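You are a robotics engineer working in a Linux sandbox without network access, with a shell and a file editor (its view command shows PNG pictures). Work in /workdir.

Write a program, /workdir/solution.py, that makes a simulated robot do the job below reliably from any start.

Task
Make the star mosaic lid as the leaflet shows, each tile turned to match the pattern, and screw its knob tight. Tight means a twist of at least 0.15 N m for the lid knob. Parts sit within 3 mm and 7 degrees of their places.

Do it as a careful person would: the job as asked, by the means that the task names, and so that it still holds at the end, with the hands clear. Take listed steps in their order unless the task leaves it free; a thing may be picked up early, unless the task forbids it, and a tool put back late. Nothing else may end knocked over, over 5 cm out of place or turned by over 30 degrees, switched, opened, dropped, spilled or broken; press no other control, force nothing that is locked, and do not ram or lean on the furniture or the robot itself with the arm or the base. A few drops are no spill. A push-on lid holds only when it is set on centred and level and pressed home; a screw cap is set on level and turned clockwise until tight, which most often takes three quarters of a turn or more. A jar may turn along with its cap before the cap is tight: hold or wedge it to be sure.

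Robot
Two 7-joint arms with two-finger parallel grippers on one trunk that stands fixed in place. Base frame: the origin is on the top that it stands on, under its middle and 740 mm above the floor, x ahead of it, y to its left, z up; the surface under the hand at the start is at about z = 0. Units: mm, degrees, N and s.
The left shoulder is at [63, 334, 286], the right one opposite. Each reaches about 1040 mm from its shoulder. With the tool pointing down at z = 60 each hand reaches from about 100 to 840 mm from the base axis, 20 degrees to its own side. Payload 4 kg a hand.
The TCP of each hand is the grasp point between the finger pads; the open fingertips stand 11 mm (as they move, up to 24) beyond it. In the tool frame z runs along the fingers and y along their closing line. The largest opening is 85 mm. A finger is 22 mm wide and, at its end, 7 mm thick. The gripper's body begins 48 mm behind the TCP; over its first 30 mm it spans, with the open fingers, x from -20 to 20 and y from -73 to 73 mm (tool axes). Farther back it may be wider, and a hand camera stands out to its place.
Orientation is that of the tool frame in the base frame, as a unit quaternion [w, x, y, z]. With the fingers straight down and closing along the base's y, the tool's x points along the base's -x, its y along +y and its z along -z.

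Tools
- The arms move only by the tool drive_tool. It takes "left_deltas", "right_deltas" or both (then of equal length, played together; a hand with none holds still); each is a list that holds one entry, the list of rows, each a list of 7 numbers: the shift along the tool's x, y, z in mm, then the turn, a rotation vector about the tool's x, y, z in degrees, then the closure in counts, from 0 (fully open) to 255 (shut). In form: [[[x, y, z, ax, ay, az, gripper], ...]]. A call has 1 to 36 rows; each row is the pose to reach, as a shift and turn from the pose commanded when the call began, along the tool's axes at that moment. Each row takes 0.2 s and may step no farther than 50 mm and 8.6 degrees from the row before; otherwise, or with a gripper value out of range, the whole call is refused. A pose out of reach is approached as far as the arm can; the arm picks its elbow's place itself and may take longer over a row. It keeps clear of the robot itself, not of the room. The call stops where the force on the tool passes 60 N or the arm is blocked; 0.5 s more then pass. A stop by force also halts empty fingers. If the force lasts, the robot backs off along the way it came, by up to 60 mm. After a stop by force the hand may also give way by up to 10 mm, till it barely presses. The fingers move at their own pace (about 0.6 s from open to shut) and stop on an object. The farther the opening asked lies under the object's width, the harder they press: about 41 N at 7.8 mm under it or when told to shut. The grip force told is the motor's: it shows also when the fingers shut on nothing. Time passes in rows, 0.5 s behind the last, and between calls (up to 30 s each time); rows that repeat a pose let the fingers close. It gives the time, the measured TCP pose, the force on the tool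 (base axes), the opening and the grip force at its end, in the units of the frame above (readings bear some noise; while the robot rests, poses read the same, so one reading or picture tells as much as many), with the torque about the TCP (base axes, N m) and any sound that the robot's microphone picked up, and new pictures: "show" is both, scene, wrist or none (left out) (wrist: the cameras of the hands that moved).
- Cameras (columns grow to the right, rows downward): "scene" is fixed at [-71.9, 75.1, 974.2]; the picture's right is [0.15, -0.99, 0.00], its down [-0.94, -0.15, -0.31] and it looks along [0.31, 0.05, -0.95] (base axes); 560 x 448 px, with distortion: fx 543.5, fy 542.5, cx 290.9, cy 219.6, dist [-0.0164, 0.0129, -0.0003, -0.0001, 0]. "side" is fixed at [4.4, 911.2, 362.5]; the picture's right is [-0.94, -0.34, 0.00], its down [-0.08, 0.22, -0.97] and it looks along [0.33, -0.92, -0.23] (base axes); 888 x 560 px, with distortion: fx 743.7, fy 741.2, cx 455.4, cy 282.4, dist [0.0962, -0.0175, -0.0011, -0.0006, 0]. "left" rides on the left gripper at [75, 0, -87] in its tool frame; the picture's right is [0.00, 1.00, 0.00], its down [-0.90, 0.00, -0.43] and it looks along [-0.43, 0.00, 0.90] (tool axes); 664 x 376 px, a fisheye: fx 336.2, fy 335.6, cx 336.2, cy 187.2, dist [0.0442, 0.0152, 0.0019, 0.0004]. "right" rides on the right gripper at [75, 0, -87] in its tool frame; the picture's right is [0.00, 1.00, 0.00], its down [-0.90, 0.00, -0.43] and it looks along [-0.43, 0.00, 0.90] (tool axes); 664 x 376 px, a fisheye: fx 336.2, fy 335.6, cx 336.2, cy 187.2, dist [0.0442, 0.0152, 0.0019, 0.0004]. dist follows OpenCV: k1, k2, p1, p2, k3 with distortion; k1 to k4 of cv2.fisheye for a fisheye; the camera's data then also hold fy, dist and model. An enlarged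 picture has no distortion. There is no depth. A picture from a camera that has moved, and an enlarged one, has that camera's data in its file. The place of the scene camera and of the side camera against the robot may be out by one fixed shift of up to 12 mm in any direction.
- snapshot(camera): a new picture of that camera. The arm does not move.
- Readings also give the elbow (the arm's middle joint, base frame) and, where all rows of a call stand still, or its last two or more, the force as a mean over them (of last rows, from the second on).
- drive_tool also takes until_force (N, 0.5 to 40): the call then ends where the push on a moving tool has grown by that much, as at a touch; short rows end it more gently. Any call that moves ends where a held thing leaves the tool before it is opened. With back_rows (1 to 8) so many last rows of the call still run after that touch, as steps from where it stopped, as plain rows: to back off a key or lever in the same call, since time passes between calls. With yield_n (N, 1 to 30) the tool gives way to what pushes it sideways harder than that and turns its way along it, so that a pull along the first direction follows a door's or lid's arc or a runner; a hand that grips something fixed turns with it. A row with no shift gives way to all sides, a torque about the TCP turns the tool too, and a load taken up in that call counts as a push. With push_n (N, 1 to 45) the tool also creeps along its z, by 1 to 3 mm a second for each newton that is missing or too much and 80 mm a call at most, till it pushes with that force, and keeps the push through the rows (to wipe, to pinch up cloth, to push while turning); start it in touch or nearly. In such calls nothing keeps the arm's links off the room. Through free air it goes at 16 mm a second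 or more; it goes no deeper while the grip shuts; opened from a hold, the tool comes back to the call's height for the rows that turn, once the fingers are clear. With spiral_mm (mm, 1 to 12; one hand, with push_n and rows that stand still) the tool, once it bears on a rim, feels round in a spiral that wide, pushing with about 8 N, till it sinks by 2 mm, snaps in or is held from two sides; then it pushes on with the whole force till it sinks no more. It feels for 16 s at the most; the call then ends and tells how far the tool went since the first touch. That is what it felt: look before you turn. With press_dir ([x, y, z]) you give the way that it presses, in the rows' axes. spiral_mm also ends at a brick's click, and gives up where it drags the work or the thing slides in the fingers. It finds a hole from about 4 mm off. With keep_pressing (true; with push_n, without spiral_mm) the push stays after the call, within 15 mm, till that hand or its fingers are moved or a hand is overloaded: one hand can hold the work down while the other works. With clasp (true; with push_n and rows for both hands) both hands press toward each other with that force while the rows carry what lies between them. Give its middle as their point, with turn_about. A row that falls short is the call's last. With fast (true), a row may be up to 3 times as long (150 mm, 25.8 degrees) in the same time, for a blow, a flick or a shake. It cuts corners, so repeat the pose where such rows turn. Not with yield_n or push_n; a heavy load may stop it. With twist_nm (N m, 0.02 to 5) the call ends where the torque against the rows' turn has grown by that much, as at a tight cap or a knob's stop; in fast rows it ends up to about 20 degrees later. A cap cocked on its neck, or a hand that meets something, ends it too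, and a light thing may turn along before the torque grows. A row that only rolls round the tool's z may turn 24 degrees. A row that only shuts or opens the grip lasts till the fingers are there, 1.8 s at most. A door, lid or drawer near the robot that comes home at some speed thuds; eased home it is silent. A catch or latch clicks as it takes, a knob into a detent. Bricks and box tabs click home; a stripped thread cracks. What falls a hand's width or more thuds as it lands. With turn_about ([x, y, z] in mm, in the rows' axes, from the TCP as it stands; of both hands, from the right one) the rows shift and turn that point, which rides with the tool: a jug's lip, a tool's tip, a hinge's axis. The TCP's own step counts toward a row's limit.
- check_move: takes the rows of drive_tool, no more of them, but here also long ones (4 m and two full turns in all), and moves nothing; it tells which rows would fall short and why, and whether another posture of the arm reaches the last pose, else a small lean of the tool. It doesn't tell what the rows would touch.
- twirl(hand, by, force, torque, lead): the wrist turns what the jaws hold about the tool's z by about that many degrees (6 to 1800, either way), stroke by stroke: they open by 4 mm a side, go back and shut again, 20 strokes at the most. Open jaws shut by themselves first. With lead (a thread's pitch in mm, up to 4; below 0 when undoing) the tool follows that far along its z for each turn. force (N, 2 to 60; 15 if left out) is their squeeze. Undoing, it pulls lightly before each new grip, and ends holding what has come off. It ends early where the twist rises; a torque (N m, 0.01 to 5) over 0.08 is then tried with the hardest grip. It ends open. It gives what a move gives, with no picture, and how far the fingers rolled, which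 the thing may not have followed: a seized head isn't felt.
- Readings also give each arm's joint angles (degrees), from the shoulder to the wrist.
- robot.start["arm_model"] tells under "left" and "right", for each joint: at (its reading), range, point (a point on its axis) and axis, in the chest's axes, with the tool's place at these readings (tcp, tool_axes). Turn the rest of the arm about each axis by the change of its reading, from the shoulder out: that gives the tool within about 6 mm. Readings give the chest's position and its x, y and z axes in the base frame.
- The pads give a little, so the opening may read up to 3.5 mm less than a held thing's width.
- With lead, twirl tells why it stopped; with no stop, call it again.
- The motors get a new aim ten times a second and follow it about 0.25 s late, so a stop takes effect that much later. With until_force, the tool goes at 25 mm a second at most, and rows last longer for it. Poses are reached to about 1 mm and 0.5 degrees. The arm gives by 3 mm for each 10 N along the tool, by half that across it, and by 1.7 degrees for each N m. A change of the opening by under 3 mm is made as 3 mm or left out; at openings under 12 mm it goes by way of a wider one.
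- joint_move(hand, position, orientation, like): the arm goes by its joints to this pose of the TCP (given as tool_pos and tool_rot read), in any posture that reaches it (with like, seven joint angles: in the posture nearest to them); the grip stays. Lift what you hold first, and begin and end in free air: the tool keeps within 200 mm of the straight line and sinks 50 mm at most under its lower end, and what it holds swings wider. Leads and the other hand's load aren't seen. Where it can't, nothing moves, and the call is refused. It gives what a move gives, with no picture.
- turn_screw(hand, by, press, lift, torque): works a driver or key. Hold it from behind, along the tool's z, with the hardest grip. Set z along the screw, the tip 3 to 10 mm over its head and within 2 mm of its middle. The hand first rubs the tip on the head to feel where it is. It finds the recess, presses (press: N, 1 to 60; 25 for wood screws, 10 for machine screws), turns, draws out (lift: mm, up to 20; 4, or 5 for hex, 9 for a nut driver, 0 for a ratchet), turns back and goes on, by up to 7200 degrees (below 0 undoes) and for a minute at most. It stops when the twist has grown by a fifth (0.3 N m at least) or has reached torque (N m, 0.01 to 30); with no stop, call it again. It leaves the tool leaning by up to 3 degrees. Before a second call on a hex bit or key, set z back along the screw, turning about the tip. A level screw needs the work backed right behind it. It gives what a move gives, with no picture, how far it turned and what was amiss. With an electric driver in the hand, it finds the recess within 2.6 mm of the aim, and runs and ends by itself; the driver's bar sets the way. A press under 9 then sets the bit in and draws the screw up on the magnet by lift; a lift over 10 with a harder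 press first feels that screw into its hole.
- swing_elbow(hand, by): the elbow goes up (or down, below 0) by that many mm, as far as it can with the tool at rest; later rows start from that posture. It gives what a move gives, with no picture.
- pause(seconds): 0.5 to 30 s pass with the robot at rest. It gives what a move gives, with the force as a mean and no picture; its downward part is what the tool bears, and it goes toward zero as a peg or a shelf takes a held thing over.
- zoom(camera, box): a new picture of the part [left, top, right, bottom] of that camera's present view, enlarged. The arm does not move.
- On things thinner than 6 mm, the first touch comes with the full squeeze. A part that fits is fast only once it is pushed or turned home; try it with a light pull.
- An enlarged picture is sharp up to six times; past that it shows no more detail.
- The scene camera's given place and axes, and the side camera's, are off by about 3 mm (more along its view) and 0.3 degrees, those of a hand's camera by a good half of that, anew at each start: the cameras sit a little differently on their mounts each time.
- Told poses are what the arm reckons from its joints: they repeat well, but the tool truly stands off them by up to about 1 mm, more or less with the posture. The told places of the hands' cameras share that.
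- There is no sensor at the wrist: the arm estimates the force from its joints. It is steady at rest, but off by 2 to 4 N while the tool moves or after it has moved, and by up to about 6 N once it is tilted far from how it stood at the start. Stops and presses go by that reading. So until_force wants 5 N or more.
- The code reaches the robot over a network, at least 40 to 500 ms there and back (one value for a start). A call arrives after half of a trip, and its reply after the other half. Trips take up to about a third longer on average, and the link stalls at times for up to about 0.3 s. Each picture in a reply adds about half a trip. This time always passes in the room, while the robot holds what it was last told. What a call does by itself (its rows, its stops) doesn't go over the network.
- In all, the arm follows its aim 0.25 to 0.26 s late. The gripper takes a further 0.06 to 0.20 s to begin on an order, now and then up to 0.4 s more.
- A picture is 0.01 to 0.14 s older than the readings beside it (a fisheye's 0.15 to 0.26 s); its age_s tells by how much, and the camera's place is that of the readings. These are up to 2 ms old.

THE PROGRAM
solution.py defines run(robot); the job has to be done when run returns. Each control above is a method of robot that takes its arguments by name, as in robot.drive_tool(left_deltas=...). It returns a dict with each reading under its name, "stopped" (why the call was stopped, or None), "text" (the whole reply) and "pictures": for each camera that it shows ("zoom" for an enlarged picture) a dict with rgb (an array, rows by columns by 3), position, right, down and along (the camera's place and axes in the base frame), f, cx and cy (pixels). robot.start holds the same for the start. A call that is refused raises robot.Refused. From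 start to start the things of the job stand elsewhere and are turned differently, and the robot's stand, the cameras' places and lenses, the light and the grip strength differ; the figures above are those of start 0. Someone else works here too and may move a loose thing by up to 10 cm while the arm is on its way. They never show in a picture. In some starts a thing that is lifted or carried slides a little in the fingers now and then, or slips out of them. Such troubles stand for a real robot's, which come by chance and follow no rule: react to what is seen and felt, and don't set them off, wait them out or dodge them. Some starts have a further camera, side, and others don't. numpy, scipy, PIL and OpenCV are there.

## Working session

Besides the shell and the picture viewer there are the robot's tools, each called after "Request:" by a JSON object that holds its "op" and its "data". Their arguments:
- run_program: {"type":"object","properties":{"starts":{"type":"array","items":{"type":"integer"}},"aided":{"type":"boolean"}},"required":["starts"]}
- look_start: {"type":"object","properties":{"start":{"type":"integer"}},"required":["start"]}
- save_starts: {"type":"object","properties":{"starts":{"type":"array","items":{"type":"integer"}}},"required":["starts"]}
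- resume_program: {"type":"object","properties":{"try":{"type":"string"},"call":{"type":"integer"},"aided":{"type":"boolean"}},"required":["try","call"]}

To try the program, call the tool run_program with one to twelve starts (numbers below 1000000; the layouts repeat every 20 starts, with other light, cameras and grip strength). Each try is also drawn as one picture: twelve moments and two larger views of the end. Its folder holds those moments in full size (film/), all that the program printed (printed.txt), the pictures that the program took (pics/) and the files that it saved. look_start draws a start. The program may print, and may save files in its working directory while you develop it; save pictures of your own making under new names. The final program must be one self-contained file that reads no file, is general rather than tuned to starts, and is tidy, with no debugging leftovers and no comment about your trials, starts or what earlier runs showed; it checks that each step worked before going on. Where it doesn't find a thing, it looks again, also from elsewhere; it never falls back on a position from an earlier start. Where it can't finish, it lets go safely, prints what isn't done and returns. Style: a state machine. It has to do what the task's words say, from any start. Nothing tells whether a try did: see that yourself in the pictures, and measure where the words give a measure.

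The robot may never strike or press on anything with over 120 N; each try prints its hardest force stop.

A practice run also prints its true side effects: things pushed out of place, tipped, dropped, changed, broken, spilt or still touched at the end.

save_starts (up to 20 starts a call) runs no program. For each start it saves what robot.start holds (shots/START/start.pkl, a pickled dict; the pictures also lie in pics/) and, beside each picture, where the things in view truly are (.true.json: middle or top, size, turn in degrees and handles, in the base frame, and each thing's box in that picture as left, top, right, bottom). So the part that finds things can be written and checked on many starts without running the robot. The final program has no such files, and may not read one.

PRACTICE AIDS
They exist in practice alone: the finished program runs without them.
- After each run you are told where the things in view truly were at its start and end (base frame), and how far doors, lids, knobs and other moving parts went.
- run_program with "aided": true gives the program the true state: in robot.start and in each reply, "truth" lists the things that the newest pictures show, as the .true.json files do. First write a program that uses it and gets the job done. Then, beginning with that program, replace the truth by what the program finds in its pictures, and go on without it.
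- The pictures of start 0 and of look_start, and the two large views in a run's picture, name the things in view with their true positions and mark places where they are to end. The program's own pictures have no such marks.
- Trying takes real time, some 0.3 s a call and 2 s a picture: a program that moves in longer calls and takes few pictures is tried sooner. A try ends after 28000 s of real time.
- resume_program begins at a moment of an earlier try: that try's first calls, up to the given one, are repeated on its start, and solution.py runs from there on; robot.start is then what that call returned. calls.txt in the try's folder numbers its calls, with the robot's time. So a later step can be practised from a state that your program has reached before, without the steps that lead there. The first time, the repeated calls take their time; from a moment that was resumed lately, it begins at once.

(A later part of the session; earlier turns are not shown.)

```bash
                self.part = level(*pose[:2, 3], sighting[2, 3], yaw_of(pose))
                self.forget(kind.middle(self.part))
                if norm(pose[:2, 3] - hand.pose[:2, 3]) < 12:
                    return self.grasp
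                self.sightings[kind].insert(0, self.part)
                return self.seek
        return self.hand_over if self.other.holds else self.survey

    def grasp(self):
        """Takes an upright part, from the mat, its rack or the other hand."""
        hand, kind = self.hand, self.slot.kind
        self.count("grasping", 8)
        grip = self.choose_grip(self.part, self.scene())
        if grip is None:
            return self.rescue
        top = hand.pose[2, 3]
        if not hand.take(*grip, kind.width, self.slot.depth + 30):
            hand.open_to(kind.width + 16)
            hand.rise(top)
            return self.hand_over if self.other.holds else self.survey
        if self.other.holds:
            self.other.note(self.robot.pause(seconds=0.5))
            self.other.let_go(18, back=60)
            self.other.park(260)
        return self.bring

    # ------------------------------------------------------------ placing

    def tool_at(self, offset):
        """The tool's pose with the held part at this offset from its place,
        raised if the fingertips would touch what lies under them."""
        lid, slot = self.hand.lid, self.slot
        pose = shifted(slot.pose, offset) @ inv(self.hand.hold)
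        lowest = min(box.corners()[:, 2].min() for box in finger_boxes(pose, slot.kind.width))
        return lid @ shifted(pose, (0, 0, max(0, slot.floor + 0.8 - lowest)))

    def bring(self):
        """Carries the part over its place, and sees how it sits in the fingers."""
        hand, slot, kind = self.hand, self.slot, self.slot.kind
        self.count("placing", 14)
        hover = self.tool_at((*slot.path[0][:2], CARRY_HEIGHT + kind.hangs - slot.pose[2, 3]))
        hand.rise(hover[2, 3])
        hand.move(hover, 25.0)
        view = hand.look()
        view.blocks = finger_boxes(hand.pose, hand.width + 1) + view.blocks[2:]
        hand.hold = inv(hand.pose) @ fit_held(view, kind, hand.pose, hand.hold)
        self.follow_lid(view, [kind.box(hand.pose @ hand.hold, 1.5)])
        return self.insert if hand.hold[2, 2] < -0.95 else self.set_down

    def insert(self):
        """Leads the part along its path, feeling its way. Further tries aim a little aside."""
        hand, slot = self.hand, self.slot
        attempt = self.tries["placing", slot.name]
        aside = carry(level(0, 0, 0, 90 * attempt), (0.9 * (attempt > 2), 0, 0))
        stops = [self.tool_at(offset + aside) for offset in slot.path]
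        hand.align(shifted(stops[0], (0, 0, max(0, hand.pose[2, 3] - stops[0][2, 3]))), 0.8, 3)
        if hand.feel(stops[0][:3, 3] - hand.pose[:3, 3], 2.0):
            return self.bring if attempt % 4 else self.set_down
        hand.align(stops[0])
        for start, end in zip(stops, stops[1:]):
            by = end[:3, 3] - start[:3, 3]
            if end is stops[-1] and by[2] < -0.5:
                hand.feel(by - (0, 0, 1 + 0.3 * slot.push), force=slot.push)
            elif norm(by) > 0.1 and hand.feel(by) and by[2] < -0.5:
                break
        if slot.kind not in (POINT, CORNER) and hand.pose[2, 3] - stops[-1][2, 3] > 1.5:
            down = hand.way_to(shifted(hand.pose, (0, 0, -1)))[:3]
            hand.drive(np.zeros(6), rests=3, push_n=slot.push, spiral_mm=2 + (attempt > 1), press_dir=down.tolist())
        if hand.pose[2, 3] - stops[-1][2, 3] > 1.5 and attempt % 6:
            return self.bring
        if slot.kind is KNOB:
            return self.screw
        hand.let_go(7)
        return self.check

    def screw(self):
        """Turns the knob down until the twist stops it, and again until it turns no farther."""
        hand = self.hand
        hand.holds = None
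        for _ in range(8):
            reply = hand.note(self.robot.twirl(hand=hand.side, by=640, force=20, torque=KNOB_TWIST, lead=KNOB_LEAD))
            self.tight = bool(reply["stopped"]) and reply["fingers rolled"] < 60
            hand.open_to(KNOB.width + 12)
            if self.tight:
                break
            hand.align(frame(self.tool_at((0, 0, 0))[:3, 3], hand.pose[:3, :3]), 0.6, 2)
        return self.check

    def is_placed(self, view, slot):
        """Whether the view shows the part in its place; notes how far off it is."""
        place, kind = self.hand.lid @ slot.pose, slot.kind
        steps = (-3.3, -1.6, 0, 1.6, 3.3)
        quick = [[place @ slot.off]] if slot in self.done else []
        for guesses in [*quick, around(place, steps, steps)]:
            pose, edges, colours = fit_part(view, kind, guesses, (2,) * 6, self.placed_boxes(self.hand.lid, slot))
            if edges > 0.5 and colours > 0.8 and slot.admits(inv(self.hand.lid) @ pose):
                slot.off = inv(place) @ pose
                return True
        return False

    def check(self):
        """Looks, from more sides if in doubt, whether the new part and all before it are in place."""
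        hand, slot = self.hand, self.slot
        self.count("checking", 10)
        hand.rise(hand.lid[2, 3] + LOOK_HEIGHT)
        hand.open_to(OPEN)
        covered = (CENTRE, COLLAR) if slot.kind is KNOB else ()
        doubted = [slot] + [earlier for earlier in self.done if earlier.kind not in covered]
        yaw = yaw_of(inv(hand.lid) @ hand.pose)
        for turn in (0, 120, 240):
            hand.go(hand.lid @ upright(0, 0, LOOK_HEIGHT + 10, yaw + turn))
            view = hand.look()
            self.follow_lid(view, [slot.kind.box(hand.lid @ slot.pose, 3)])
            view.blocks.append(Box(hand.lid, (-2.5, -2.5, 0), (2.5, 2.5, STUD_HEIGHT * (slot.kind is not KNOB))))
            doubted = [each for each in doubted if not self.is_placed(view, each)]
            if not doubted:
                break
        if slot not in doubted:
            self.done.append(self.todo.pop(0))
            if doubted:
                self.done.remove(doubted[0])
                self.todo.insert(0, doubted[0])
        if doubted:
            self.spot = self.slot.kind.middle(hand.lid @ self.slot.pose)
            return self.locate
        return self.seek if self.todo else None

    # ------------------------------------------------------------ troubles

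    def back_off(self):
        """After a move that was stopped or refused."""
        self.count("moving", 5)
        hand = self.hand
        hand.rise(hand.pose[2, 3] + 30)
        if hand.lid is None or self.other.lid is None:
            return self.find_blank
        if self.other.holds:
            return self.hand_over
        return self.carry_on() if hand.holds else self.survey

    def recover(self):
        """After a slip: both hands make way for the search."""
        self.count("holding", 6)
        if self.hand.holds:
            self.other.let_go(18, back=60)
        if not self.other.is_near(upright(400, self.other.sign * 520, 290), 50, 360):
            self.other.park(260)
        return self.carry_on() if self.hand.holds else self.locate

    def locate(self):
        """Looks from all round the spot for a part that may lie any way up."""
        self.count("locating", 14)
        slot, kind = self.slot, self.slot.kind
        hand = self.use(self.hand_for(self.spot))
        hand.rise(hand.lid[2, 3] + LOOK_HEIGHT)
        hand.open_to(OPEN)
        views, yaw = [], yaw_of(hand.pose)
        for turn in (0, 90, 180, 270):
            with suppress(Obstructed):
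                hand.fly(upright(*self.spot[:2], hand.lid[2, 3] + 115, yaw + turn) @ level(-10, 0, 0))
                views.append(hand.look(wide=True))
        if len(views) < 2:
            return self.survey
        self.part, score = Hunt(kind, self.scene(), views).best(self.spot[:2], (100, 100))
        if score < 0.3:
            return self.survey
        way, self.spot = norm(kind.middle(self.part) - self.spot), kind.middle(self.part)
        if way > 60:
            return self.locate
        in_lid = inv(hand.lid) @ self.part
        if slot.admits(in_lid, 1.5, 6) and self.tries["pressing", slot.name] < 2:
            return self.screw_again if kind is KNOB else self.press
        stands = uprightness(kind, self.part) > 0.98 and abs(self.spot[2] - kind.height / 2 - self.mat_z() - kind.rest) < 3
        if stands and not self.is_on_lid(self.part) and self.tries["locating", slot.name] % 3:
            self.sightings[kind].insert(0, level(*self.spot[:2], self.mat_z() + kind.rest, yaw_of(self.part)))
            return self.seek
        return self.rescue

    def press(self):
        """Presses a part that is about in its place home, with the shut fingers."""
        hand, slot, kind = self.hand, self.slot, self.slot.kind
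        self.count("pressing", 2)
        beside_stud = 11.0 * (norm(slot.pose[:2, 3]) < 1)
        hand.go(hand.lid @ slot.pose @ upright(0, beside_stud, STUD_HEIGHT + 32 - slot.pose[2, 3]))
        hand.open_to(0)
        hand.feel((0, 0, slot.pose[2, 3] + kind.height - STUD_HEIGHT - 14), force=slot.push + 5)
        return self.check

    def screw_again(self):
        hand = self.hand
        self.count("pressing", 2)
        hand.open_to(KNOB.width + 16)
        pick, knob = self.choose_grip(level(*hand.lid[:2, 3], self.part[2, 3]))
        return self.screw if hand.take(pick, knob, KNOB.width, 40) else self.check

    def rescue(self):
        """Takes a part that lies awry or hemmed in, by whatever grip is free."""
        attempt = self.count("picking up", 8)
        kind = self.slot.kind
        hand = self.use(self.hand_for(kind.middle(self.part)))
        options = [option for option in plan_rescue(kind, self.part, self.scene()) if hand.ease(option[0]) > 0]
        if options:
            pick, width, opening = options[min(self.tries["missing", self.slot.name] ** 2, len(options) - 1)]
            hand.rise(hand.lid[2, 3] + LOOK_HEIGHT)
            hand.go(shifted(pick @ level(0, 0, -25), (0, 0, 45)))
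            hand.open_to(opening)
            if hand.take(pick, self.part, width, 25):
                return self.carry_on()
            hand.open_to(opening)
        self.count("missing", 5)
        self.spot = kind.middle(self.part)
        return self.locate

    def carry_on(self):
        """The state that suits the way in which the part is held."""
        hold = self.hand.hold
        if self.slot.kind is BAR and is_held_upright(hold):
            return self.bring
        return self.hand_over if self.slot.kind is BAR and is_held_by_end(hold) else self.set_down

    def set_down(self):
        """Puts the held part on a free spot of the mat, as near to upright as it will go."""
        attempt = self.count("setting down", 8)
        hand, kind, scene = self.hand, self.slot.kind, self.scene()
        angle, _ = best_lean(kind, hand.hold)
        part, gripper = carry(hand.hold, kind.skin[:400]), gripper_skin(hand.width, hand.width + 14)
        options = []
        for x, y, yaw in product(range(-40, 101, 20), range(-260, 141, 15), range(0, 360, 45)):
            pose = hand.lid @ upright(x, y, 0, yaw) @ lean(angle) @ frame(-kind.middle(hand.hold))
            pose = shifted(pose, (0, 0, self.mat_z() - carry(pose, part)[:, 2].min()))
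            crowding = sum(scene.clearance(carry(pose, part), margin).min() < -1 for margin in (8, 16, 24))
            bumps = scene.clearance(carry(pose, gripper), 5).min() < carry(pose, gripper)[:, 2].min() - self.mat_z() - 1
            turn, wrist = hand.turn_between(hand.pose, hand.wrist, pose)
            cost = (300 * crowding + 1000 * bumps + 20 * max(60 - hand.ease(pose), 0) + 500 * max(-pose[0, 2] - 0.1, 0)
                    + norm(pose[:3, 3] - hand.pose[:3, 3]) + abs(turn) / 3 + 2 * max(abs(wrist) - 120, 0))
            options.append((cost, pose))
        options.sort(key=lambda option: option[0])
        _, target = options[10 * self.tries["moving", self.slot.name]]
        lift = BLANK_THICKNESS + CARRY_HEIGHT
        hand.rise(hand.pose[2, 3] + self.mat_z() + lift - carry(hand.pose, part)[:, 2].min())
        hand.move(shifted(target, (0, 0, lift)), 25.0)
        if not hand.feel((0, 0, 8 - lift), 3.0):
            hand.feel((0, 0, -14), force=7.0)
        self.spot = kind.middle(hand.pose @ hand.hold)
        hand.let_go(14, back=30)
        return self.locate

    def hand_over(self):
        """Turns a bar that is held on its side upright, and offers it to the other hand."""
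        self.count("handing over", 5)
        giver = self.use(self.other if self.other.holds else self.hand)
        y, z = np.array([0, 0, np.sign(giver.hold[1, 2])]), np.array([0, -giver.sign, 0])
        offer = giver.lid @ frame(OFFER, np.column_stack([np.cross(y, z), y, z]))
        giver.fly(offer @ frame((0, 0, -giver.hold[2, 3])), 250)
        giver.note(self.robot.pause(seconds=0.5))
        bar = giver.pose @ giver.hold
        self.sightings[BAR].insert(0, level(*bar[:3, 3], yaw_of(bar)))
        self.hand = self.other
        return self.seek

    def finish(self):
        """Lets go of what is still held, clears the hands away and tells what is not done."""
        self.tries.clear()
        for hand in (self.hand, self.other):
            with suppress(Slipped, Obstructed, self.robot.Refused):
                if hand.holds:
                    self.hand = hand
                    self.set_down()
            with suppress(Slipped, Obstructed, self.robot.Refused):
                hand.park()
        missing = [slot.name for slot in self.todo] or ([] if self.tight else ["knob's tightening"])
        if missing:
            print("Not done:", ", ".join(missing))


def run(robot):
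    Job(robot).run()
'''
pre=s[:a]
pre=pre.replace('''ANY_WAY, ACROSS_Y''','''OFFER = (70.0, 115.0, 115.0)    # where a bar is handed over
KNOB_TWIST, KNOB_LEAD, THREAD_LENGTH = 0.25, 1.0, 4.0
ANY_WAY, ACROSS_Y''').replace('@dataclass\nclass Slot','@dataclass(eq=False)\nclass Slot')
pre=pre.replace('''    push: float = TOUCH_FORCE
''','''    push: float = TOUCH_FORCE
    off: np.ndarray = field(default_factory=frame)      # how far from its place it was last seen

    def admits(self, pose, slack=0.0, high=0.0):
        """Whether a part with this pose in the lid's frame is in this place, or has been left near it on purpose."""
        way = self.kind.middle(pose) - self.kind.middle(self.pose)
        aside = min(norm(way[:2]), norm(way[:2] - self.path[-1][:2]))
        turn = wrap(yaw_of(pose) - yaw_of(self.pose), self.kind.symmetry or 1)
        level_enough = uprightness(self.kind, pose) > np.cos(np.radians(5 + 2 * high))
        return aside < 2.5 + slack and abs(way[2]) < 2 + high and abs(turn) < 5 + 2 * slack and level_enough
''').replace("[(0, 0, 11), (0, 0, 0)]),","\n             [(0, 0, 11), (0, 0, THREAD_LENGTH)]),").replace("15.5, \n","15.5,\n")
head=head.replace("        self.trouble = \"\"\n","        self.tight = False\n        self.trouble = \"\"\n")
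open('/workdir/src/e_job.py','w').write(pre+head+blank+rest)
s=open('/workdir/src/a_geometry.py').read()
s=s.replace("from dataclasses import dataclass\n","from contextlib import suppress\nfrom dataclasses import dataclass, field\nfrom itertools import product\n")
open('/workdir/src/a_geometry.py','w').write(s)
s=open('/workdir/src/c_vision.py').read()
s=s.rstrip()+'''


def fit_held(view, kind, tool, hold):
    """The pose of a held part, which may have slid or turned between the pads.
    The hold stands unless the picture clearly shows another."""
    held = tool @ hold
    middle = kind.middle(hold)
    sight = middle - carry(inv(tool), view.eye)
    along, across = sight / norm(sight), np.cross((0, 1, 0), sight) / norm(sight)
    guesses = [tool @ twist((*(middle + a * along + b * across), 0, pitch, 0)) @ shifted(hold, -middle)
               for a, b, pitch in product((-3, 0, 3), np.arange(-3, 4) * 1.6, (-6, 0, 6))]
    spread = (2, 1, 2, 0.01, 4, 1) if abs(hold[1, 1]) > 0.7 else (1, 2, 2, 4, 0.01, 1)
    if not kind.symmetry:
        spread = (2, 2, 2, 2, 2, 2)
    pose, edges, _ = fit_part(view, kind, guesses, spread)
    slide = untwist(inv(held) @ pose)
    return pose if edges > 0.45 and (norm(slide[:3]) > 1.5 or norm(slide[3:]) > 2.5) else held


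'''
open('/workdir/src/c_vision.py','w').write(s)
E
./build.sh
```

```text
1484 dev/clean.py
```

```bash
cd /workdir && ls && cat build.sh && wc -l src/*.py && cat src/a_geometry.py src/b_parts.py
```

```text
build.sh
dev
pics
runs
shots
solution.py
src
start0
sumtruth.py
#!/bin/bash
cd /workdir
cat src/[a-z]_*.py > dev/clean.py
if [ "$1" = clean ]; then cp dev/clean.py solution.py; else cat dev/clean.py dev/wrap.py > solution.py; fi
python3 -m pyflakes dev/clean.py 2>/dev/null; python3 -c "import ast;ast.parse(open('solution.py').read())"; wc -l dev/clean.py
  138 src/a_geometry.py
  156 src/b_parts.py
  197 src/c_vision.py
  118 src/c_vision2.py
  201 src/d_hand.py
   88 src/d_rescue.py
  586 src/e_job.py
 1484 total
"""Builds the star mosaic lid in the leaflet's order and screws its knob tight.

Poses are 4 x 4 matrices, lengths mm, angles degrees. The lid's frame has its
origin at the foot of the stud, x away from the robot, y to the left and z up.
A part's frame has its origin in the middle of its underside.
"""
from collections import Counter
from contextlib import suppress
from dataclasses import dataclass, field
from itertools import product

import cv2
import numpy as np
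from numpy.linalg import inv, norm
from scipy.optimize import least_squares
from scipy.spatial.transform import Rotation


# ---------------------------------------------------------------- geometry

def frame(position=(0, 0, 0), axes=None):
    pose = np.eye(4)
    pose[:3, 3] = position
    if axes is not None:
        pose[:3, :3] = axes
    return pose


def twist(v):
    """The pose of a shift v[:3] and a rotation vector v[3:]."""
    return frame(v[:3], Rotation.from_rotvec(v[3:], degrees=True).as_matrix())


def untwist(pose):
    return np.r_[pose[:3, 3], Rotation.from_matrix(pose[:3, :3]).as_rotvec(degrees=True)]


def level(x, y, z, yaw=0.0):
    return twist((x, y, z, 0, 0, yaw))


def upright(x, y, z, yaw=0.0):
    """A tool pose with the fingers down; at yaw 0 the camera is on the robot's side."""
    return level(x, y, z, yaw) @ np.diag([-1.0, 1.0, -1.0, 1.0])


def shifted(pose, by):
    return frame(by) @ pose


def carry(pose, points):
    return np.asarray(points, float) @ pose[:3, :3].T + pose[:3, 3]


def yaw_of(pose):
    return np.degrees(np.arctan2(-pose[0, 1], pose[1, 1]))


def tilt_of(pose):
    return np.degrees(np.arccos(np.clip(pose[2, 2], -1, 1)))


def wrap(angle, period=360.0):
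    return (angle + period / 2) % period - period / 2


def circle(centre, radius, count, first=0.0, last=360.0):
    """Points on a level arc, and the tangents there."""
    a = np.radians(first + (np.arange(count) + 0.5) * (last - first) / count)
    out = np.c_[np.cos(a), np.sin(a), np.zeros(count)]
    return np.asarray(centre, float) + radius * out, np.cross((0, 0, 1), out)


def segment(start, end, step):
    """Points on a straight edge, and the tangents there."""
    start, along = np.asarray(start, float), np.subtract(end, start)
    count = int(norm(along) / step)
    share = (np.arange(count)[:, None] + 0.5) / count
    return start + share * along, np.tile(along / norm(along), (count, 1))


def sides(hx, hy, z):
    corners = [(hx, -hy, z), (hx, hy, z), (-hx, hy, z), (-hx, -hy, z)]
    return list(zip(corners, corners[1:] + corners[:1]))


def rectangle(hx, hy, z, step):
    return join(segment(a, b, step) for a, b in sides(hx, hy, z))


def join(curves):
    return tuple(np.concatenate(column) for column in zip(*curves))


def block_skin(low, high, step=1.0):
    """Points on the faces of a block, and the normals there."""
    ticks = [np.linspace(a, b, 2 * max(round((b - a) / step), 1) + 1)[1::2] for a, b in zip(low, high)]
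    faces = []
    for axis in range(3):
        for sign, corner in ((-1, low), (1, high)):
            points = np.stack(np.meshgrid(*ticks[:axis], corner[axis], *ticks[axis + 1:]), -1).reshape(-1, 3)
            faces.append((points, np.tile(sign * np.eye(3)[axis], (len(points), 1))))
    return join(faces)


def turned_skin(profile):
    """The same for a turned body, whose profile of radii and heights runs upward."""
    rings = []
    for (r0, z0), (r1, z1) in zip(profile, profile[1:]):
        for (r, _, z), (dr, _, dz) in zip(*segment((r0, 0, z0), (r1, 0, z1), 1.0)):
            out = circle((0, 0, 0), 1, int(2 * np.pi * r))[0]
            rings.append((r * out + (0, 0, z), dz * out - (0, 0, dr)))
    return join(rings)


@dataclass
class Box:
    pose: np.ndarray
    low: tuple
    high: tuple

    def corners(self):
        grid = np.meshgrid(*zip(self.low, self.high))
        return carry(self.pose, np.stack(grid, -1).reshape(-1, 3))

    def hides(self, eye, points):
        """Which of the points lie behind the box, seen from the eye."""
        start = carry(inv(self.pose), eye)
        ray = carry(inv(self.pose), points) - start + 1e-9
        a, b = (self.low - start) / ray, (self.high - start) / ray
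        enter, leave = np.minimum(a, b).max(1), np.maximum(a, b).min(1)
        return (enter < leave) & (enter < 1)

    def distance(self, points):
        local = carry(inv(self.pose), points)
        return norm(np.maximum(0, np.maximum(self.low - local, local - self.high)), axis=-1)


# ---------------------------------------------------------------- the kit

MAT, GREEN, RED, YELLOW, BLUE, WOOD, GREY, PLAIN = range(8)

BLANK_THICKNESS = 12.0
LID_Z_GUESS = 39.0
STUD_HEIGHT = 33.0
PEG_LENGTH = 8.0
TILE_PITCH = 30.3
BAR_OUT, BAR_ALONG, PEG_OUT = 52.6, 7.12, 32.0
HOLES = np.array([carry(level(0, 0, 0, yaw), (BAR_OUT, BAR_ALONG + side * PEG_OUT, 0))
                  for yaw in (0, 90, 180, 270) for side in (1, -1)])


def head_outlines(centres, radius, half_height, eye):
    """The upper outlines of egg-shaped match heads, seen from the eye."""
    size = np.array([radius, radius, half_height])
    sight = (eye - centres) / size
    across = np.cross(sight, (1e-4, 0, 1))
    up = np.cross(across, sight)
    across, up = (v[:, None] / norm(v, axis=1)[:, None, None] for v in (across, up))
    a = np.radians(np.arange(18, 180, 36))[:, None]
    points = centres[:, None] + size * (across * np.cos(a) + up * np.sin(a))
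    tangents = size * (up * np.cos(a) - across * np.sin(a))
    tangents /= norm(tangents, axis=2, keepdims=True)
    return points.reshape(-1, 3), tangents.reshape(-1, 3)


def foot_outlines(hx, hy, eye):
    """The lower edges of those faces of a block that look at the eye."""
    facing = (eye[0] - hx, eye[1] - hy, -eye[0] - hx, -eye[1] - hy)
    return [segment(a, b, 1.0) for (a, b), lead in zip(sides(hx, hy, 0), facing) if lead > 12]


def patch(points, colour, weight):
    """Rows of x, y, z, colour and weight: where a thing shows which colour."""
    count = len(points)
    return np.c_[points, np.broadcast_to(colour, count), np.full(count, weight / count)]


class Body:
    """A thing as points on its skin, one to the square mm, with their normals and colours."""

    def __init__(self, skin, paint=lambda x, y, z: WOOD):
        order = np.random.default_rng(0).permutation(len(skin[0]))
        self.skin, self.normals = skin[0][order], skin[1][order]
        self.paint = np.array([paint(*point) for point in self.skin])


class Kind(Body):
    """A kind of part: its size, its outline from a point of view, and its colours from above."""
    name = ""
    half = (0.0, 0.0)
    height = 0.0
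    symmetry = 360      # the turn after which it looks the same; 0 if round
    hangs = 0.0         # how far pegs stand out below its underside
    rest = 0.0          # its underside's height over the mat as it is laid out

    @property
    def width(self):
        return 2 * self.half[1]

    def middle(self, pose):
        return carry(pose, (0, 0, self.height / 2))

    def box(self, pose, margin=0.0):
        hx, hy = self.half
        return Box(pose, (-hx - margin, -hy - margin, 0.3),
                   (hx + margin, hy + margin, self.height + margin))


class Tile(Kind):
    half, height = (15.0, 15.0), 14.0

    def __init__(self, name, symmetry, colour_at):
        super().__init__(block_skin((-15, -15, 0), (15, 15, 14)),
                         lambda x, y, z: colour_at(round(x * 0.29), round(y * 0.29)) if z > 10 else WOOD)
        self.name, self.symmetry = name, symmetry
        cells = [(i, j) for i in range(-4, 5) for j in range(-4, 5) if colour_at(i, j) != WOOD]
        self.heads = np.array([(i * 30 / 9, j * 30 / 9, 11.6) for i, j in cells])
        self.colours = np.r_[patch(self.heads + (0, 0, 1), [colour_at(*c) for c in cells], 0.75),
                             patch(rectangle(17.5, 17.5, 13, 3)[0], PLAIN, 0.25)]

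    def outline(self, eye):
        return join([head_outlines(self.heads, 1.62, 2.0, eye)] + foot_outlines(14.95, 14.95, eye))


class Bar(Kind):
    name, half, height, symmetry = "frame bar", (52.5, 7.0), 24.0, 180
    hangs, rest = PEG_LENGTH, 9.0

    def __init__(self):
        pegs = [block_skin((x - 3, -3, -PEG_LENGTH), (x + 3, 3, 0)) for x in (-PEG_OUT, PEG_OUT)]
        super().__init__(join([block_skin((-52.5, -7, 0), (52.5, 7, 24)), *pegs]),
                         lambda x, y, z: RED if z > 20 and (abs(x) > 50 or abs(y) > 4) else WOOD)
        self.heads = np.array([((i - 16.5) * 3.088, y, 21.3) for i in range(34) for y in (-5.95, 5.95)]
                              + [(x, y, 21.3) for x in (-51.4, 51.4) for y in (-3, 0, 3)])
        self.colours = np.r_[patch(self.heads + (0, 0, 1), RED, 0.5),
                             patch(rectangle(47, 2, 22.5, 3)[0], WOOD, 0.3),
                             patch(rectangle(55.5, 10.5, 22.5, 3)[0], PLAIN, 0.2)]

    def outline(self, eye):
        return join([head_outlines(self.heads, 1.48, 2.0, eye)] + foot_outlines(52.4, 6.95, eye))


class Round(Kind):
    """A turned part; its rims are given as radius, height, and first and last
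    angle of their visible arcs, counted from the side of the eye."""
    symmetry = 0

    def __init__(self, name, profile, colour, rims, colours):
        super().__init__(turned_skin(profile), lambda x, y, z: colour)
        radius, self.height = np.max(profile, 0).astype(float)
        self.name, self.half = name, (radius, radius)
        self.rims, self.colours = rims, np.concatenate(colours)

    def outline(self, eye):
        bearing = np.degrees(np.arctan2(eye[1], eye[0]))
        return join(circle((0, 0, z), r, int(r * (b - a) / 35), bearing + a, bearing + b)
                    for r, z, a, b in self.rims)


def ring(radius, z):
    return circle((0, 0, z), radius, 24)[0]


BAR = Bar()
CENTRE = Tile("centre tile", 90, lambda i, j: WOOD if max(abs(i), abs(j)) <= 1 else BLUE)
POINT = Tile("point tile", 360, lambda i, j: RED if 2 * abs(j) <= 4 - i else GREEN)
CORNER = Tile("corner tile", 360, lambda i, j: YELLOW if i + j <= 0 else GREEN)
COLLAR = Round("collar", [(3, 0), (9, 0), (9, 10), (3, 10)], WOOD,
               [(8.93, 1, -70, 70), (8.93, 9, 110, 250), (3.45, 10, 0, 360), (8.0, 10, -70, 70)],
               [patch(ring(6.5, 7), WOOD, 0.5), patch(ring(13.5, 5), MAT, 0.5)])
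KNOB = Round("knob", [(2, 0), (13, 0), (13, 12), (8, 16.5), (0, 18)], RED,
             [(13.04, 0.4, -65, 65), (13.04, 12.0, 0, 360)],
             [patch(np.r_[ring(5, 7), ring(11.5, 7)], RED, 0.65), patch(ring(17.5, 7), PLAIN, 0.35)])
KINDS = (BAR, CENTRE, POINT, CORNER, COLLAR, KNOB)

RACK = Body(block_skin((-48, -9, -BAR.rest), (48, 9, 0)))
NESTED_BLANK = Body(join([block_skin((-60, -60, -BLANK_THICKNESS), (60, 60, 0)),
                          block_skin((-72.4, -36, -BLANK_THICKNESS), (72.4, 36, -4)),
                          block_skin((-36, -72.4, -BLANK_THICKNESS), (36, 72.4, -4)),
                          block_skin((-2, -2, 0), (2, 2, STUD_HEIGHT))]))
BLANK_CHROMA = (0.22, -0.46)
BLANK_COLOURS = np.r_[
    patch(np.concatenate([rectangle(r, r, 0, 6)[0] for r in (57, 46, 35, 24, 13)]), WOOD, 0.5),
    patch(np.concatenate([carry(level(0, 0, 0, yaw), [(x, y, 0) for x in (64, 70) for y in (-56, -50, 50, 56)]
                                + [(77, y, 0) for y in range(-30, 31, 10)])
                          for yaw in (0, 90, 180, 270)]), MAT, 0.5)]


def blank_outline(eye):
    return join([circle(hole, 3.2, 20) for hole in HOLES]
                + [rectangle(60, 60, 0, 3), circle((0, 0, STUD_HEIGHT), 1.97, 20)])
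```

```bash
cd /workdir && cat src/c_vision.py src/c_vision2.py
```

```text
# ---------------------------------------------------------------- vision

# log(red / green) and log(blue / green) of the colours MAT to GREY
CHROMA = np.array([(-0.75, -0.30), (-1.20, -0.90), (1.30, -0.25), (0.15, -1.25),
                   (-0.85, 0.90), (0.30, -0.45), (0.0, 0.0)], np.float32)


def camera_pose(picture):
    axes = np.column_stack([picture[key] for key in ("right", "down", "along")])
    return frame(picture["position"], Rotation.from_matrix(axes).as_matrix())


def chroma(rgb):
    logs = np.log(rgb + 6.0)
    return logs[..., (0, 2)] - logs[..., 1:2]


class View:
    """A picture, its camera's pose and colour cast, and the boxes that block its sight."""

    def __init__(self, picture, pose, cast=(0.0, 0.0), blocks=()):
        self.picture, self.cast, self.blocks = picture, np.float32(cast), list(blocks)
        self.rgb = picture["rgb"].astype(np.float32)
        self.pose, self.eye = pose, pose[:3, 3]
        self._shares = None

    def project(self, points):
        return project(self.picture, self.pose, points)

    def shows(self, pixels, margin=2):
        size = np.array(self.rgb.shape[1::-1])
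        return ((pixels > margin) & (pixels < size - 1 - margin)).all(-1)

    def sees(self, points, blocks=()):
        seen = self.shows(self.project(points))
        for box in [*self.blocks, *blocks]:
            seen &= ~box.hides(self.eye, points)
        return seen

    def shares(self):
        """For each pixel, how far it is of each colour, MAT to PLAIN."""
        if self._shares is None:
            tint = chroma(cv2.GaussianBlur(self.rgb, (0, 0), 1.2)) - self.cast
            cost = np.stack([((tint - centre) ** 2).sum(-1) for centre in CHROMA], -1)
            odds = np.exp((cost.min(-1, keepdims=True) - cost) / 0.12)
            odds /= odds.sum(-1, keepdims=True)
            self._shares = np.dstack([odds, odds[..., (MAT, WOOD, GREY)].sum(-1)])
        return self._shares


def project(lens, pose, points):
    local = carry(inv(pose), points)
    flat = local[..., :2] / np.maximum(local[..., 2:], 1e-3)
    r = norm(flat, axis=-1, keepdims=True) + 1e-9
    if lens.get("model") == "fisheye":
        angle = np.arctan(r)
        flat = flat * angle / r * np.polyval([*lens["dist"][::-1], 1], angle ** 2)
    elif lens.get("model") == "radial":
        flat = flat * np.polyval([lens["dist"][1], lens["dist"][0], 1], np.minimum(r, 1.2) ** 2)
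    return flat * (lens["f"], lens.get("fy", lens["f"])) + (lens["cx"], lens["cy"])


def sample(image, pixels):
    """The image's values at a two-dimensional array of pixel positions."""
    return cv2.remap(image, pixels.astype(np.float32), None, cv2.INTER_LINEAR,
                     borderMode=cv2.BORDER_REPLICATE)


def find_edges(view, points, tangents, reach):
    """Seeks the nearest clear edge across each outline point: gives the points'
    pixels, their normals, the edges' offsets along these, and their clarity."""
    pixels = view.project(points)
    along = view.project(points + 0.2 * tangents) - pixels
    along /= norm(along, axis=1, keepdims=True) + 1e-9
    normals = np.c_[along[:, 1], -along[:, 0]]
    steps = np.arange(-reach - 2, reach + 3)
    line = pixels[:, None] + steps[:, None] * normals[:, None]
    profile = sum(sample(view.rgb, line + k * along[:, None]) for k in (-1.5, 0, 1.5)) / 3
    slope = norm(profile[:, 2:] - profile[:, :-2], axis=2)
    light = norm(profile[:, 2:] + profile[:, :-2], axis=2) / 2 + 25
    peak = (slope[:, 1:-1] >= slope[:, 2:]) & (slope[:, 1:-1] > slope[:, :-2])
    merit = np.minimum(slope / light, 0.6)[:, 1:-1] * peak * np.exp(-(steps[2:-2] / reach) ** 2)
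    row, best = np.arange(len(points)), merit.argmax(1)
    a, b, c = (slope[row, best + k] for k in range(3))
    offsets = steps[best + 2] + np.clip((a - c) / 2 / np.minimum(a - 2 * b + c, -1e-6), -0.5, 0.5)
    return pixels, normals, offsets, np.clip((merit[row, best] - 0.03) / 0.12, 0, 1)


def fit_outline(view, outline, guess, spread, reach=1.2, blocks=()):
    """Moves an outline onto the picture's edges, which lie within reach (mm) of
    it; spread tells how far each of the pose's six values may be off.
    Gives the pose and the share of the visible outline that found its edge."""
    points, tangents = outline(carry(inv(guess), view.eye))
    seen = view.sees(carry(guess, points), blocks)
    if seen.sum() < 30:
        return guess, 0.0
    points, tangents = points[seen], tangents[seen]
    scale = view.picture["f"] / carry(inv(view.pose), guess[:3, 3])[2]
    stiffness = 1 / np.square(spread)
    pose = guess
    for span in np.geomspace(max(reach * scale, 3), 2, 6).round().astype(int):
        pixels, normals, offsets, clarity = find_edges(
            view, carry(pose, points), tangents @ pose[:3, :3].T, span)
        slopes = np.stack([((view.project(carry(pose @ twist(0.1 * e), points)) - pixels) * normals).sum(1)
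                           for e in np.eye(6)], 1) / 0.1
        gone, step = untwist(inv(guess) @ pose), np.zeros(6)
        for _ in range(4):
            weight = clarity / (1 + ((offsets - slopes @ step) / (0.25 * span)) ** 2)
            step = np.linalg.solve(slopes.T @ (slopes * weight[:, None]) + np.diag(stiffness),
                                   slopes.T @ (weight * offsets) - stiffness * gone)
        pose = pose @ twist(step)
    return pose, float(np.mean(clarity * (abs(offsets - slopes @ step) < max(1.0, 0.09 * scale))))


def colour_match(view, colours, poses, blocks=()):
    """How well the picture's colours fit a thing at each of the poses, 0 to 1.
    Grey, as of a highlight or a deep shadow, fits any colour."""
    colours = colours[view.sees(carry(poses[len(poses) // 2], colours[:, :3]), blocks)]
    if len(colours) < 8:
        return np.zeros(len(poses))
    pixels = view.project(np.stack([carry(pose, colours[:, :3]) for pose in poses]))
    pixels = np.clip(pixels.round().astype(int), 0, np.array(view.rgb.shape[1::-1]) - 1)
    found = sum(view.shares()[pixels[..., 1], pixels[..., 0], c] for c in (colours[:, 3].astype(int), GREY))
    return np.minimum(found, 1) @ colours[:, 4] / colours[:, 4].sum()


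def search(view, colours, symmetry, z, centre, half, least, step=1.0):
    """Finds a thing that stands at the height z within half (x, y) of the centre
    by its colours. Gives (match, pose) of each find, the best first."""
    radius = int(norm(colours[:, :2], axis=1).max() / step) + 2
    xs, ys = (c + step * np.arange(-int(h / step) - radius, int(h / step) + radius + 1)
              for c, h in zip(centre, half))
    top = z + np.average(colours[:, 2], weights=colours[:, 4])
    grid = np.dstack([*np.meshgrid(xs, ys, indexing="ij"), np.full((len(xs), len(ys)), top)])
    pixels = view.project(grid)
    seen = view.sees(grid.reshape(-1, 3)).reshape(grid.shape[:2]).astype(np.float32)
    used = np.unique(colours[:, 3].astype(int))
    maps = {c: cv2.GaussianBlur(sample(view.shares()[..., c], pixels) * seen, (0, 0), 0.7) for c in used}
    turns = np.arange(0, symmetry or 1, np.degrees(3.0 / radius))
    matches = []
    for yaw in turns:
        cells = (carry(level(0, 0, 0, yaw), colours[:, :3])[:, :2] / step).round().astype(int) + radius
        kernel = np.zeros((PLAIN + 1, 2 * radius + 1, 2 * radius + 1), np.float32)
        np.add.at(kernel, (colours[:, 3].astype(int), *cells.T), colours[:, 4])
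        parts = [(cv2.matchTemplate(maps[c], kernel[c], cv2.TM_CCORR), kernel[c].sum()) for c in used]
        matches.append(np.prod([np.maximum(found / weight, 0.01) ** weight for found, weight in parts], 0))
    best, which = np.max(matches, 0), np.argmax(matches, 0)
    peaks = (best >= least) & (best >= cv2.dilate(best, np.ones((int(24 / step) | 1,) * 2)))
    finds = [(float(best[i, j]), level(xs[i + radius], ys[j + radius], z, turns[which[i, j]]))
             for i, j in zip(*np.nonzero(peaks))]
    return sorted(finds, key=lambda find: -find[0])


def fit_part(view, kind, guesses, spread, blocks=()):
    """Fits a part from each guess. Gives the best pose, and how well its outline
    and its colours fit the picture."""
    spread = np.array(spread, float)
    if not kind.symmetry:
        spread[5] = 0.01
    own = kind.colours[~np.isin(kind.colours[:, 3], (PLAIN, MAT))]
    fits = [fit_outline(view, kind.outline, guess, spread, blocks=blocks) for guess in guesses]
    fits = [(pose, edges, colour_match(view, own, [pose], blocks)[0]) for pose, edges in fits]
    return max(fits, key=lambda fit: fit[1] + fit[2])


def around(pose, xs=(0,), ys=(0,), zs=(0,), yaws=(0,)):
    return [pose @ level(x, y, z, yaw) for x in xs for y in ys for z in zs for yaw in yaws]


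def polish(view, kind, pose):
    """Sharpens a find of search: first by its colours, then by its outline."""
    span = np.arange(-2, 2.1, 0.5)
    turns = np.arange(-3, 3.1) * 35 / kind.half[0] ** 1.15 if kind.symmetry else (0,)
    poses = around(pose, span, span, yaws=turns)
    match = colour_match(view, kind.colours, poses)
    best = np.argsort(match)[-12:]
    pose = pose @ twist(np.mean([untwist(inv(pose) @ poses[i]) for i in best], 0))
    return fit_part(view, kind, around(pose, (-1, 0, 1), (-1, 0, 1)), (2, 2, 1, 0.1, 0.1, 3))


def fit_held(view, kind, tool, hold):
    """The pose of a held part, which may have slid or turned between the pads.
    The hold stands unless the picture clearly shows another."""
    held = tool @ hold
    middle = kind.middle(hold)
    sight = middle - carry(inv(tool), view.eye)
    along, across = sight / norm(sight), np.cross((0, 1, 0), sight) / norm(sight)
    guesses = [tool @ twist((*(middle + a * along + b * across), 0, pitch, 0)) @ shifted(hold, -middle)
               for a, b, pitch in product((-3, 0, 3), np.arange(-3, 4) * 1.6, (-6, 0, 6))]
    spread = (2, 1, 2, 0.01, 4, 1) if abs(hold[1, 1]) > 0.7 else (1, 2, 2, 4, 0.01, 1)
    if not kind.symmetry:
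        spread = (2, 2, 2, 2, 2, 2)
    pose, edges, _ = fit_part(view, kind, guesses, spread)
    slide = untwist(inv(held) @ pose)
    return pose if edges > 0.45 and (norm(slide[:3]) > 1.5 or norm(slide[3:]) > 2.5) else held


# ---------------------------------------------------------------- fallen parts

class Scene:
    """The things that are known to stand on the mat, given as (body, pose)."""
    ORIGIN, SIZE = np.array([-100, -700]), (900, 1400)

    def __init__(self, things, mat_z):
        self.mat_z = mat_z
        self.points, self.paint = join((carry(pose, body.skin), body.paint) for body, pose in things)
        tops = np.full(self.SIZE, mat_z, np.float32)
        np.maximum.at(tops, self.cells(self.points), self.points[:, 2])
        self.tops = {0: cv2.morphologyEx(tops, cv2.MORPH_CLOSE, np.ones((3, 3)))}

    def cells(self, points):
        cells = np.clip((points[..., :2] - self.ORIGIN).round().astype(int), 0, np.array(self.SIZE) - 1)
        return cells[..., 0], cells[..., 1]

    def clearance(self, points, margin=0):
        """How high the points are over the things, these made wider all round by the margin."""
        if margin not in self.tops:
            disc = cv2.getStructuringElement(cv2.MORPH_ELLIPSE, (2 * abs(margin) + 1,) * 2)
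            self.tops[margin] = (cv2.dilate if margin > 0 else cv2.erode)(self.tops[0], disc)
        return points[..., 2] - self.tops[margin][self.cells(points)]

    def expect(self, view):
        """For each pixel, how far off the known things are, and how much better than
        theirs each colour fits what it shows."""
        shape = view.rgb.shape[:2]
        pixels, distances = view.project(self.points), norm(self.points - view.eye, axis=1)
        order = np.argsort(-distances)
        order = order[view.shows(pixels[order])]
        depth, paint = np.full(shape, 1e4, np.float32), np.full(shape, MAT)
        spots = pixels[order, None].astype(int) + np.array([(0, 0), (0, 1), (1, 0), (1, 1)])
        depth[spots[..., 1], spots[..., 0]] = distances[order, None]
        paint[spots[..., 1], spots[..., 0]] = self.paint[order, None]
        allowed = cv2.dilate(np.uint8(paint[..., None] == np.arange(GREY)), np.ones((3, 3)))
        shares, doubt = view.shares()[..., :GREY], view.shares()[..., GREY, None] + 0.15
        known = (shares * allowed).sum(-1, keepdims=True)
        return cv2.dilate(depth, np.ones((3, 3))), np.log((shares + doubt) / (known + doubt))


class Hunt:
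    """Seeks a part that may lie any way up, in several views of a known scene."""

    def __init__(self, kind, scene, views):
        self.kind, self.scene = kind, scene
        self.sights = [(view, *scene.expect(view)) for view in views]
        self.skin = kind.skin - (0, 0, kind.height / 2)
        self.random = np.random.default_rng(1)

    def gains(self, points, paint):
        """For each view: what colours at these points would explain, and the ways to the eye."""
        for view, depth, gain in self.sights:
            pixels = view.project(points)
            shown = view.shows(pixels)
            u, v = np.moveaxis((pixels * shown[..., None]).round().astype(int), -1, 0)
            sight = view.eye - points
            distance = norm(sight, axis=-1)
            yield gain[v, u, paint] * (shown & (distance < depth[v, u] + 3)), sight / distance[..., None]

    def place(self, middles, turns, count):
        return np.einsum("nij,pj->npi", turns.as_matrix(), self.skin[:count]) + middles[:, None]

    def score(self, middles, turns, count):
        """How much the part would explain in each of these poses; it must
        rest on the scene, and not in it."""
        points = self.place(middles, turns, count)
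        normals = np.einsum("nij,pj->npi", turns.as_matrix(), self.kind.normals[:count])
        explained = sum((gain * np.maximum((normals * sight).sum(-1), 0)).mean(1)
                        for gain, sight in self.gains(points, self.kind.paint[:count]))
        sunk = np.maximum(-1 - self.scene.clearance(points, -2), 0).mean(1)
        afloat = np.maximum(self.scene.clearance(points, 2).min(1) - 2, 0)
        return 4 * explained / len(self.sights) - 0.5 * sunk - 0.02 * afloat

    def scatter(self, centre, half, count):
        """Random poses at rest, most of them where the views show something unknown."""
        spots = np.c_[centre + self.random.uniform(-1, 1, (20000, 2)) * half, np.zeros(20000)]
        spots[:, 2] = 10 - self.scene.clearance(spots, -2)
        news = np.mean([np.max([gain for gain, _ in self.gains(spots, colour)], 0, initial=0)
                        for colour in np.unique(self.kind.paint)], 0)
        odds = news ** 3 + 1e-3
        middles = spots[self.random.choice(len(spots), count, p=odds / odds.sum())]
        middles[:, :2] += self.random.normal(0, 4, (count, 2))
        faces = self.random.choice([0, 0, 0, 90, 270, 180], count)
        sides = self.random.choice([0, 180] if self.kind is BAR else [0, 90, 180, 270], count)
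        leans = self.random.normal(0, 1, (count, 3)) * self.random.choice([0, 18], (count, 1))
        turns = Rotation.from_rotvec(leans, degrees=True) * Rotation.from_euler(
            "zxz", np.c_[sides, faces, self.random.uniform(0, 360, count)], degrees=True)
        middles[:, 2] -= self.scene.clearance(self.place(middles, turns, 120), -2).min(1)
        return middles, turns

    def best(self, centre, half):
        """The part's likeliest pose within half (x, y) of the centre, and its score."""
        middles, turns = self.scatter(centre, half, 12000)
        scores = self.score(middles, turns, 120)
        for keep, count, reach in ((240, 150, 5), (120, 200, 4), (60, 300, 3), (24, 500, 2), (8, 900, 1), (3, 2000, 0.5)):
            top = np.argsort(-scores)[:keep]
            middles, turns = middles[top], turns[top]
            for _ in range(5):
                middles, turns, scores = self.climb(middles, turns, count, reach)
        top = scores.argmax()
        return frame(middles[top], turns[top].as_matrix()) @ level(0, 0, -self.kind.height / 2), scores[top]

    def climb(self, middles, turns, count, reach, brood=12):
        """Replaces each pose by the best of some near it, about reach (mm) off."""
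        parents = np.repeat(np.arange(len(middles)), brood)
        steps = self.random.normal(0, reach, (len(parents), 6)) * (self.random.random((len(parents), 6)) < 0.5)
        steps[::brood] = 0
        hx, hy = self.kind.half
        spins = steps[:, 3:] / (hy + 5, hx, hx)
        if isinstance(self.kind, Tile):
            spins[1::brood] = np.outer(self.random.integers(1, 4, len(middles)), (0, 0, np.pi / 2))
        middles, turns = middles[parents] + 0.7 * steps[:, :3], turns[parents] * Rotation.from_rotvec(spins)
        scores = self.score(middles, turns, count)
        best = scores.reshape(-1, brood).argmax(1) + np.arange(0, len(parents), brood)
        return middles[best], turns[best], scores[best]
```

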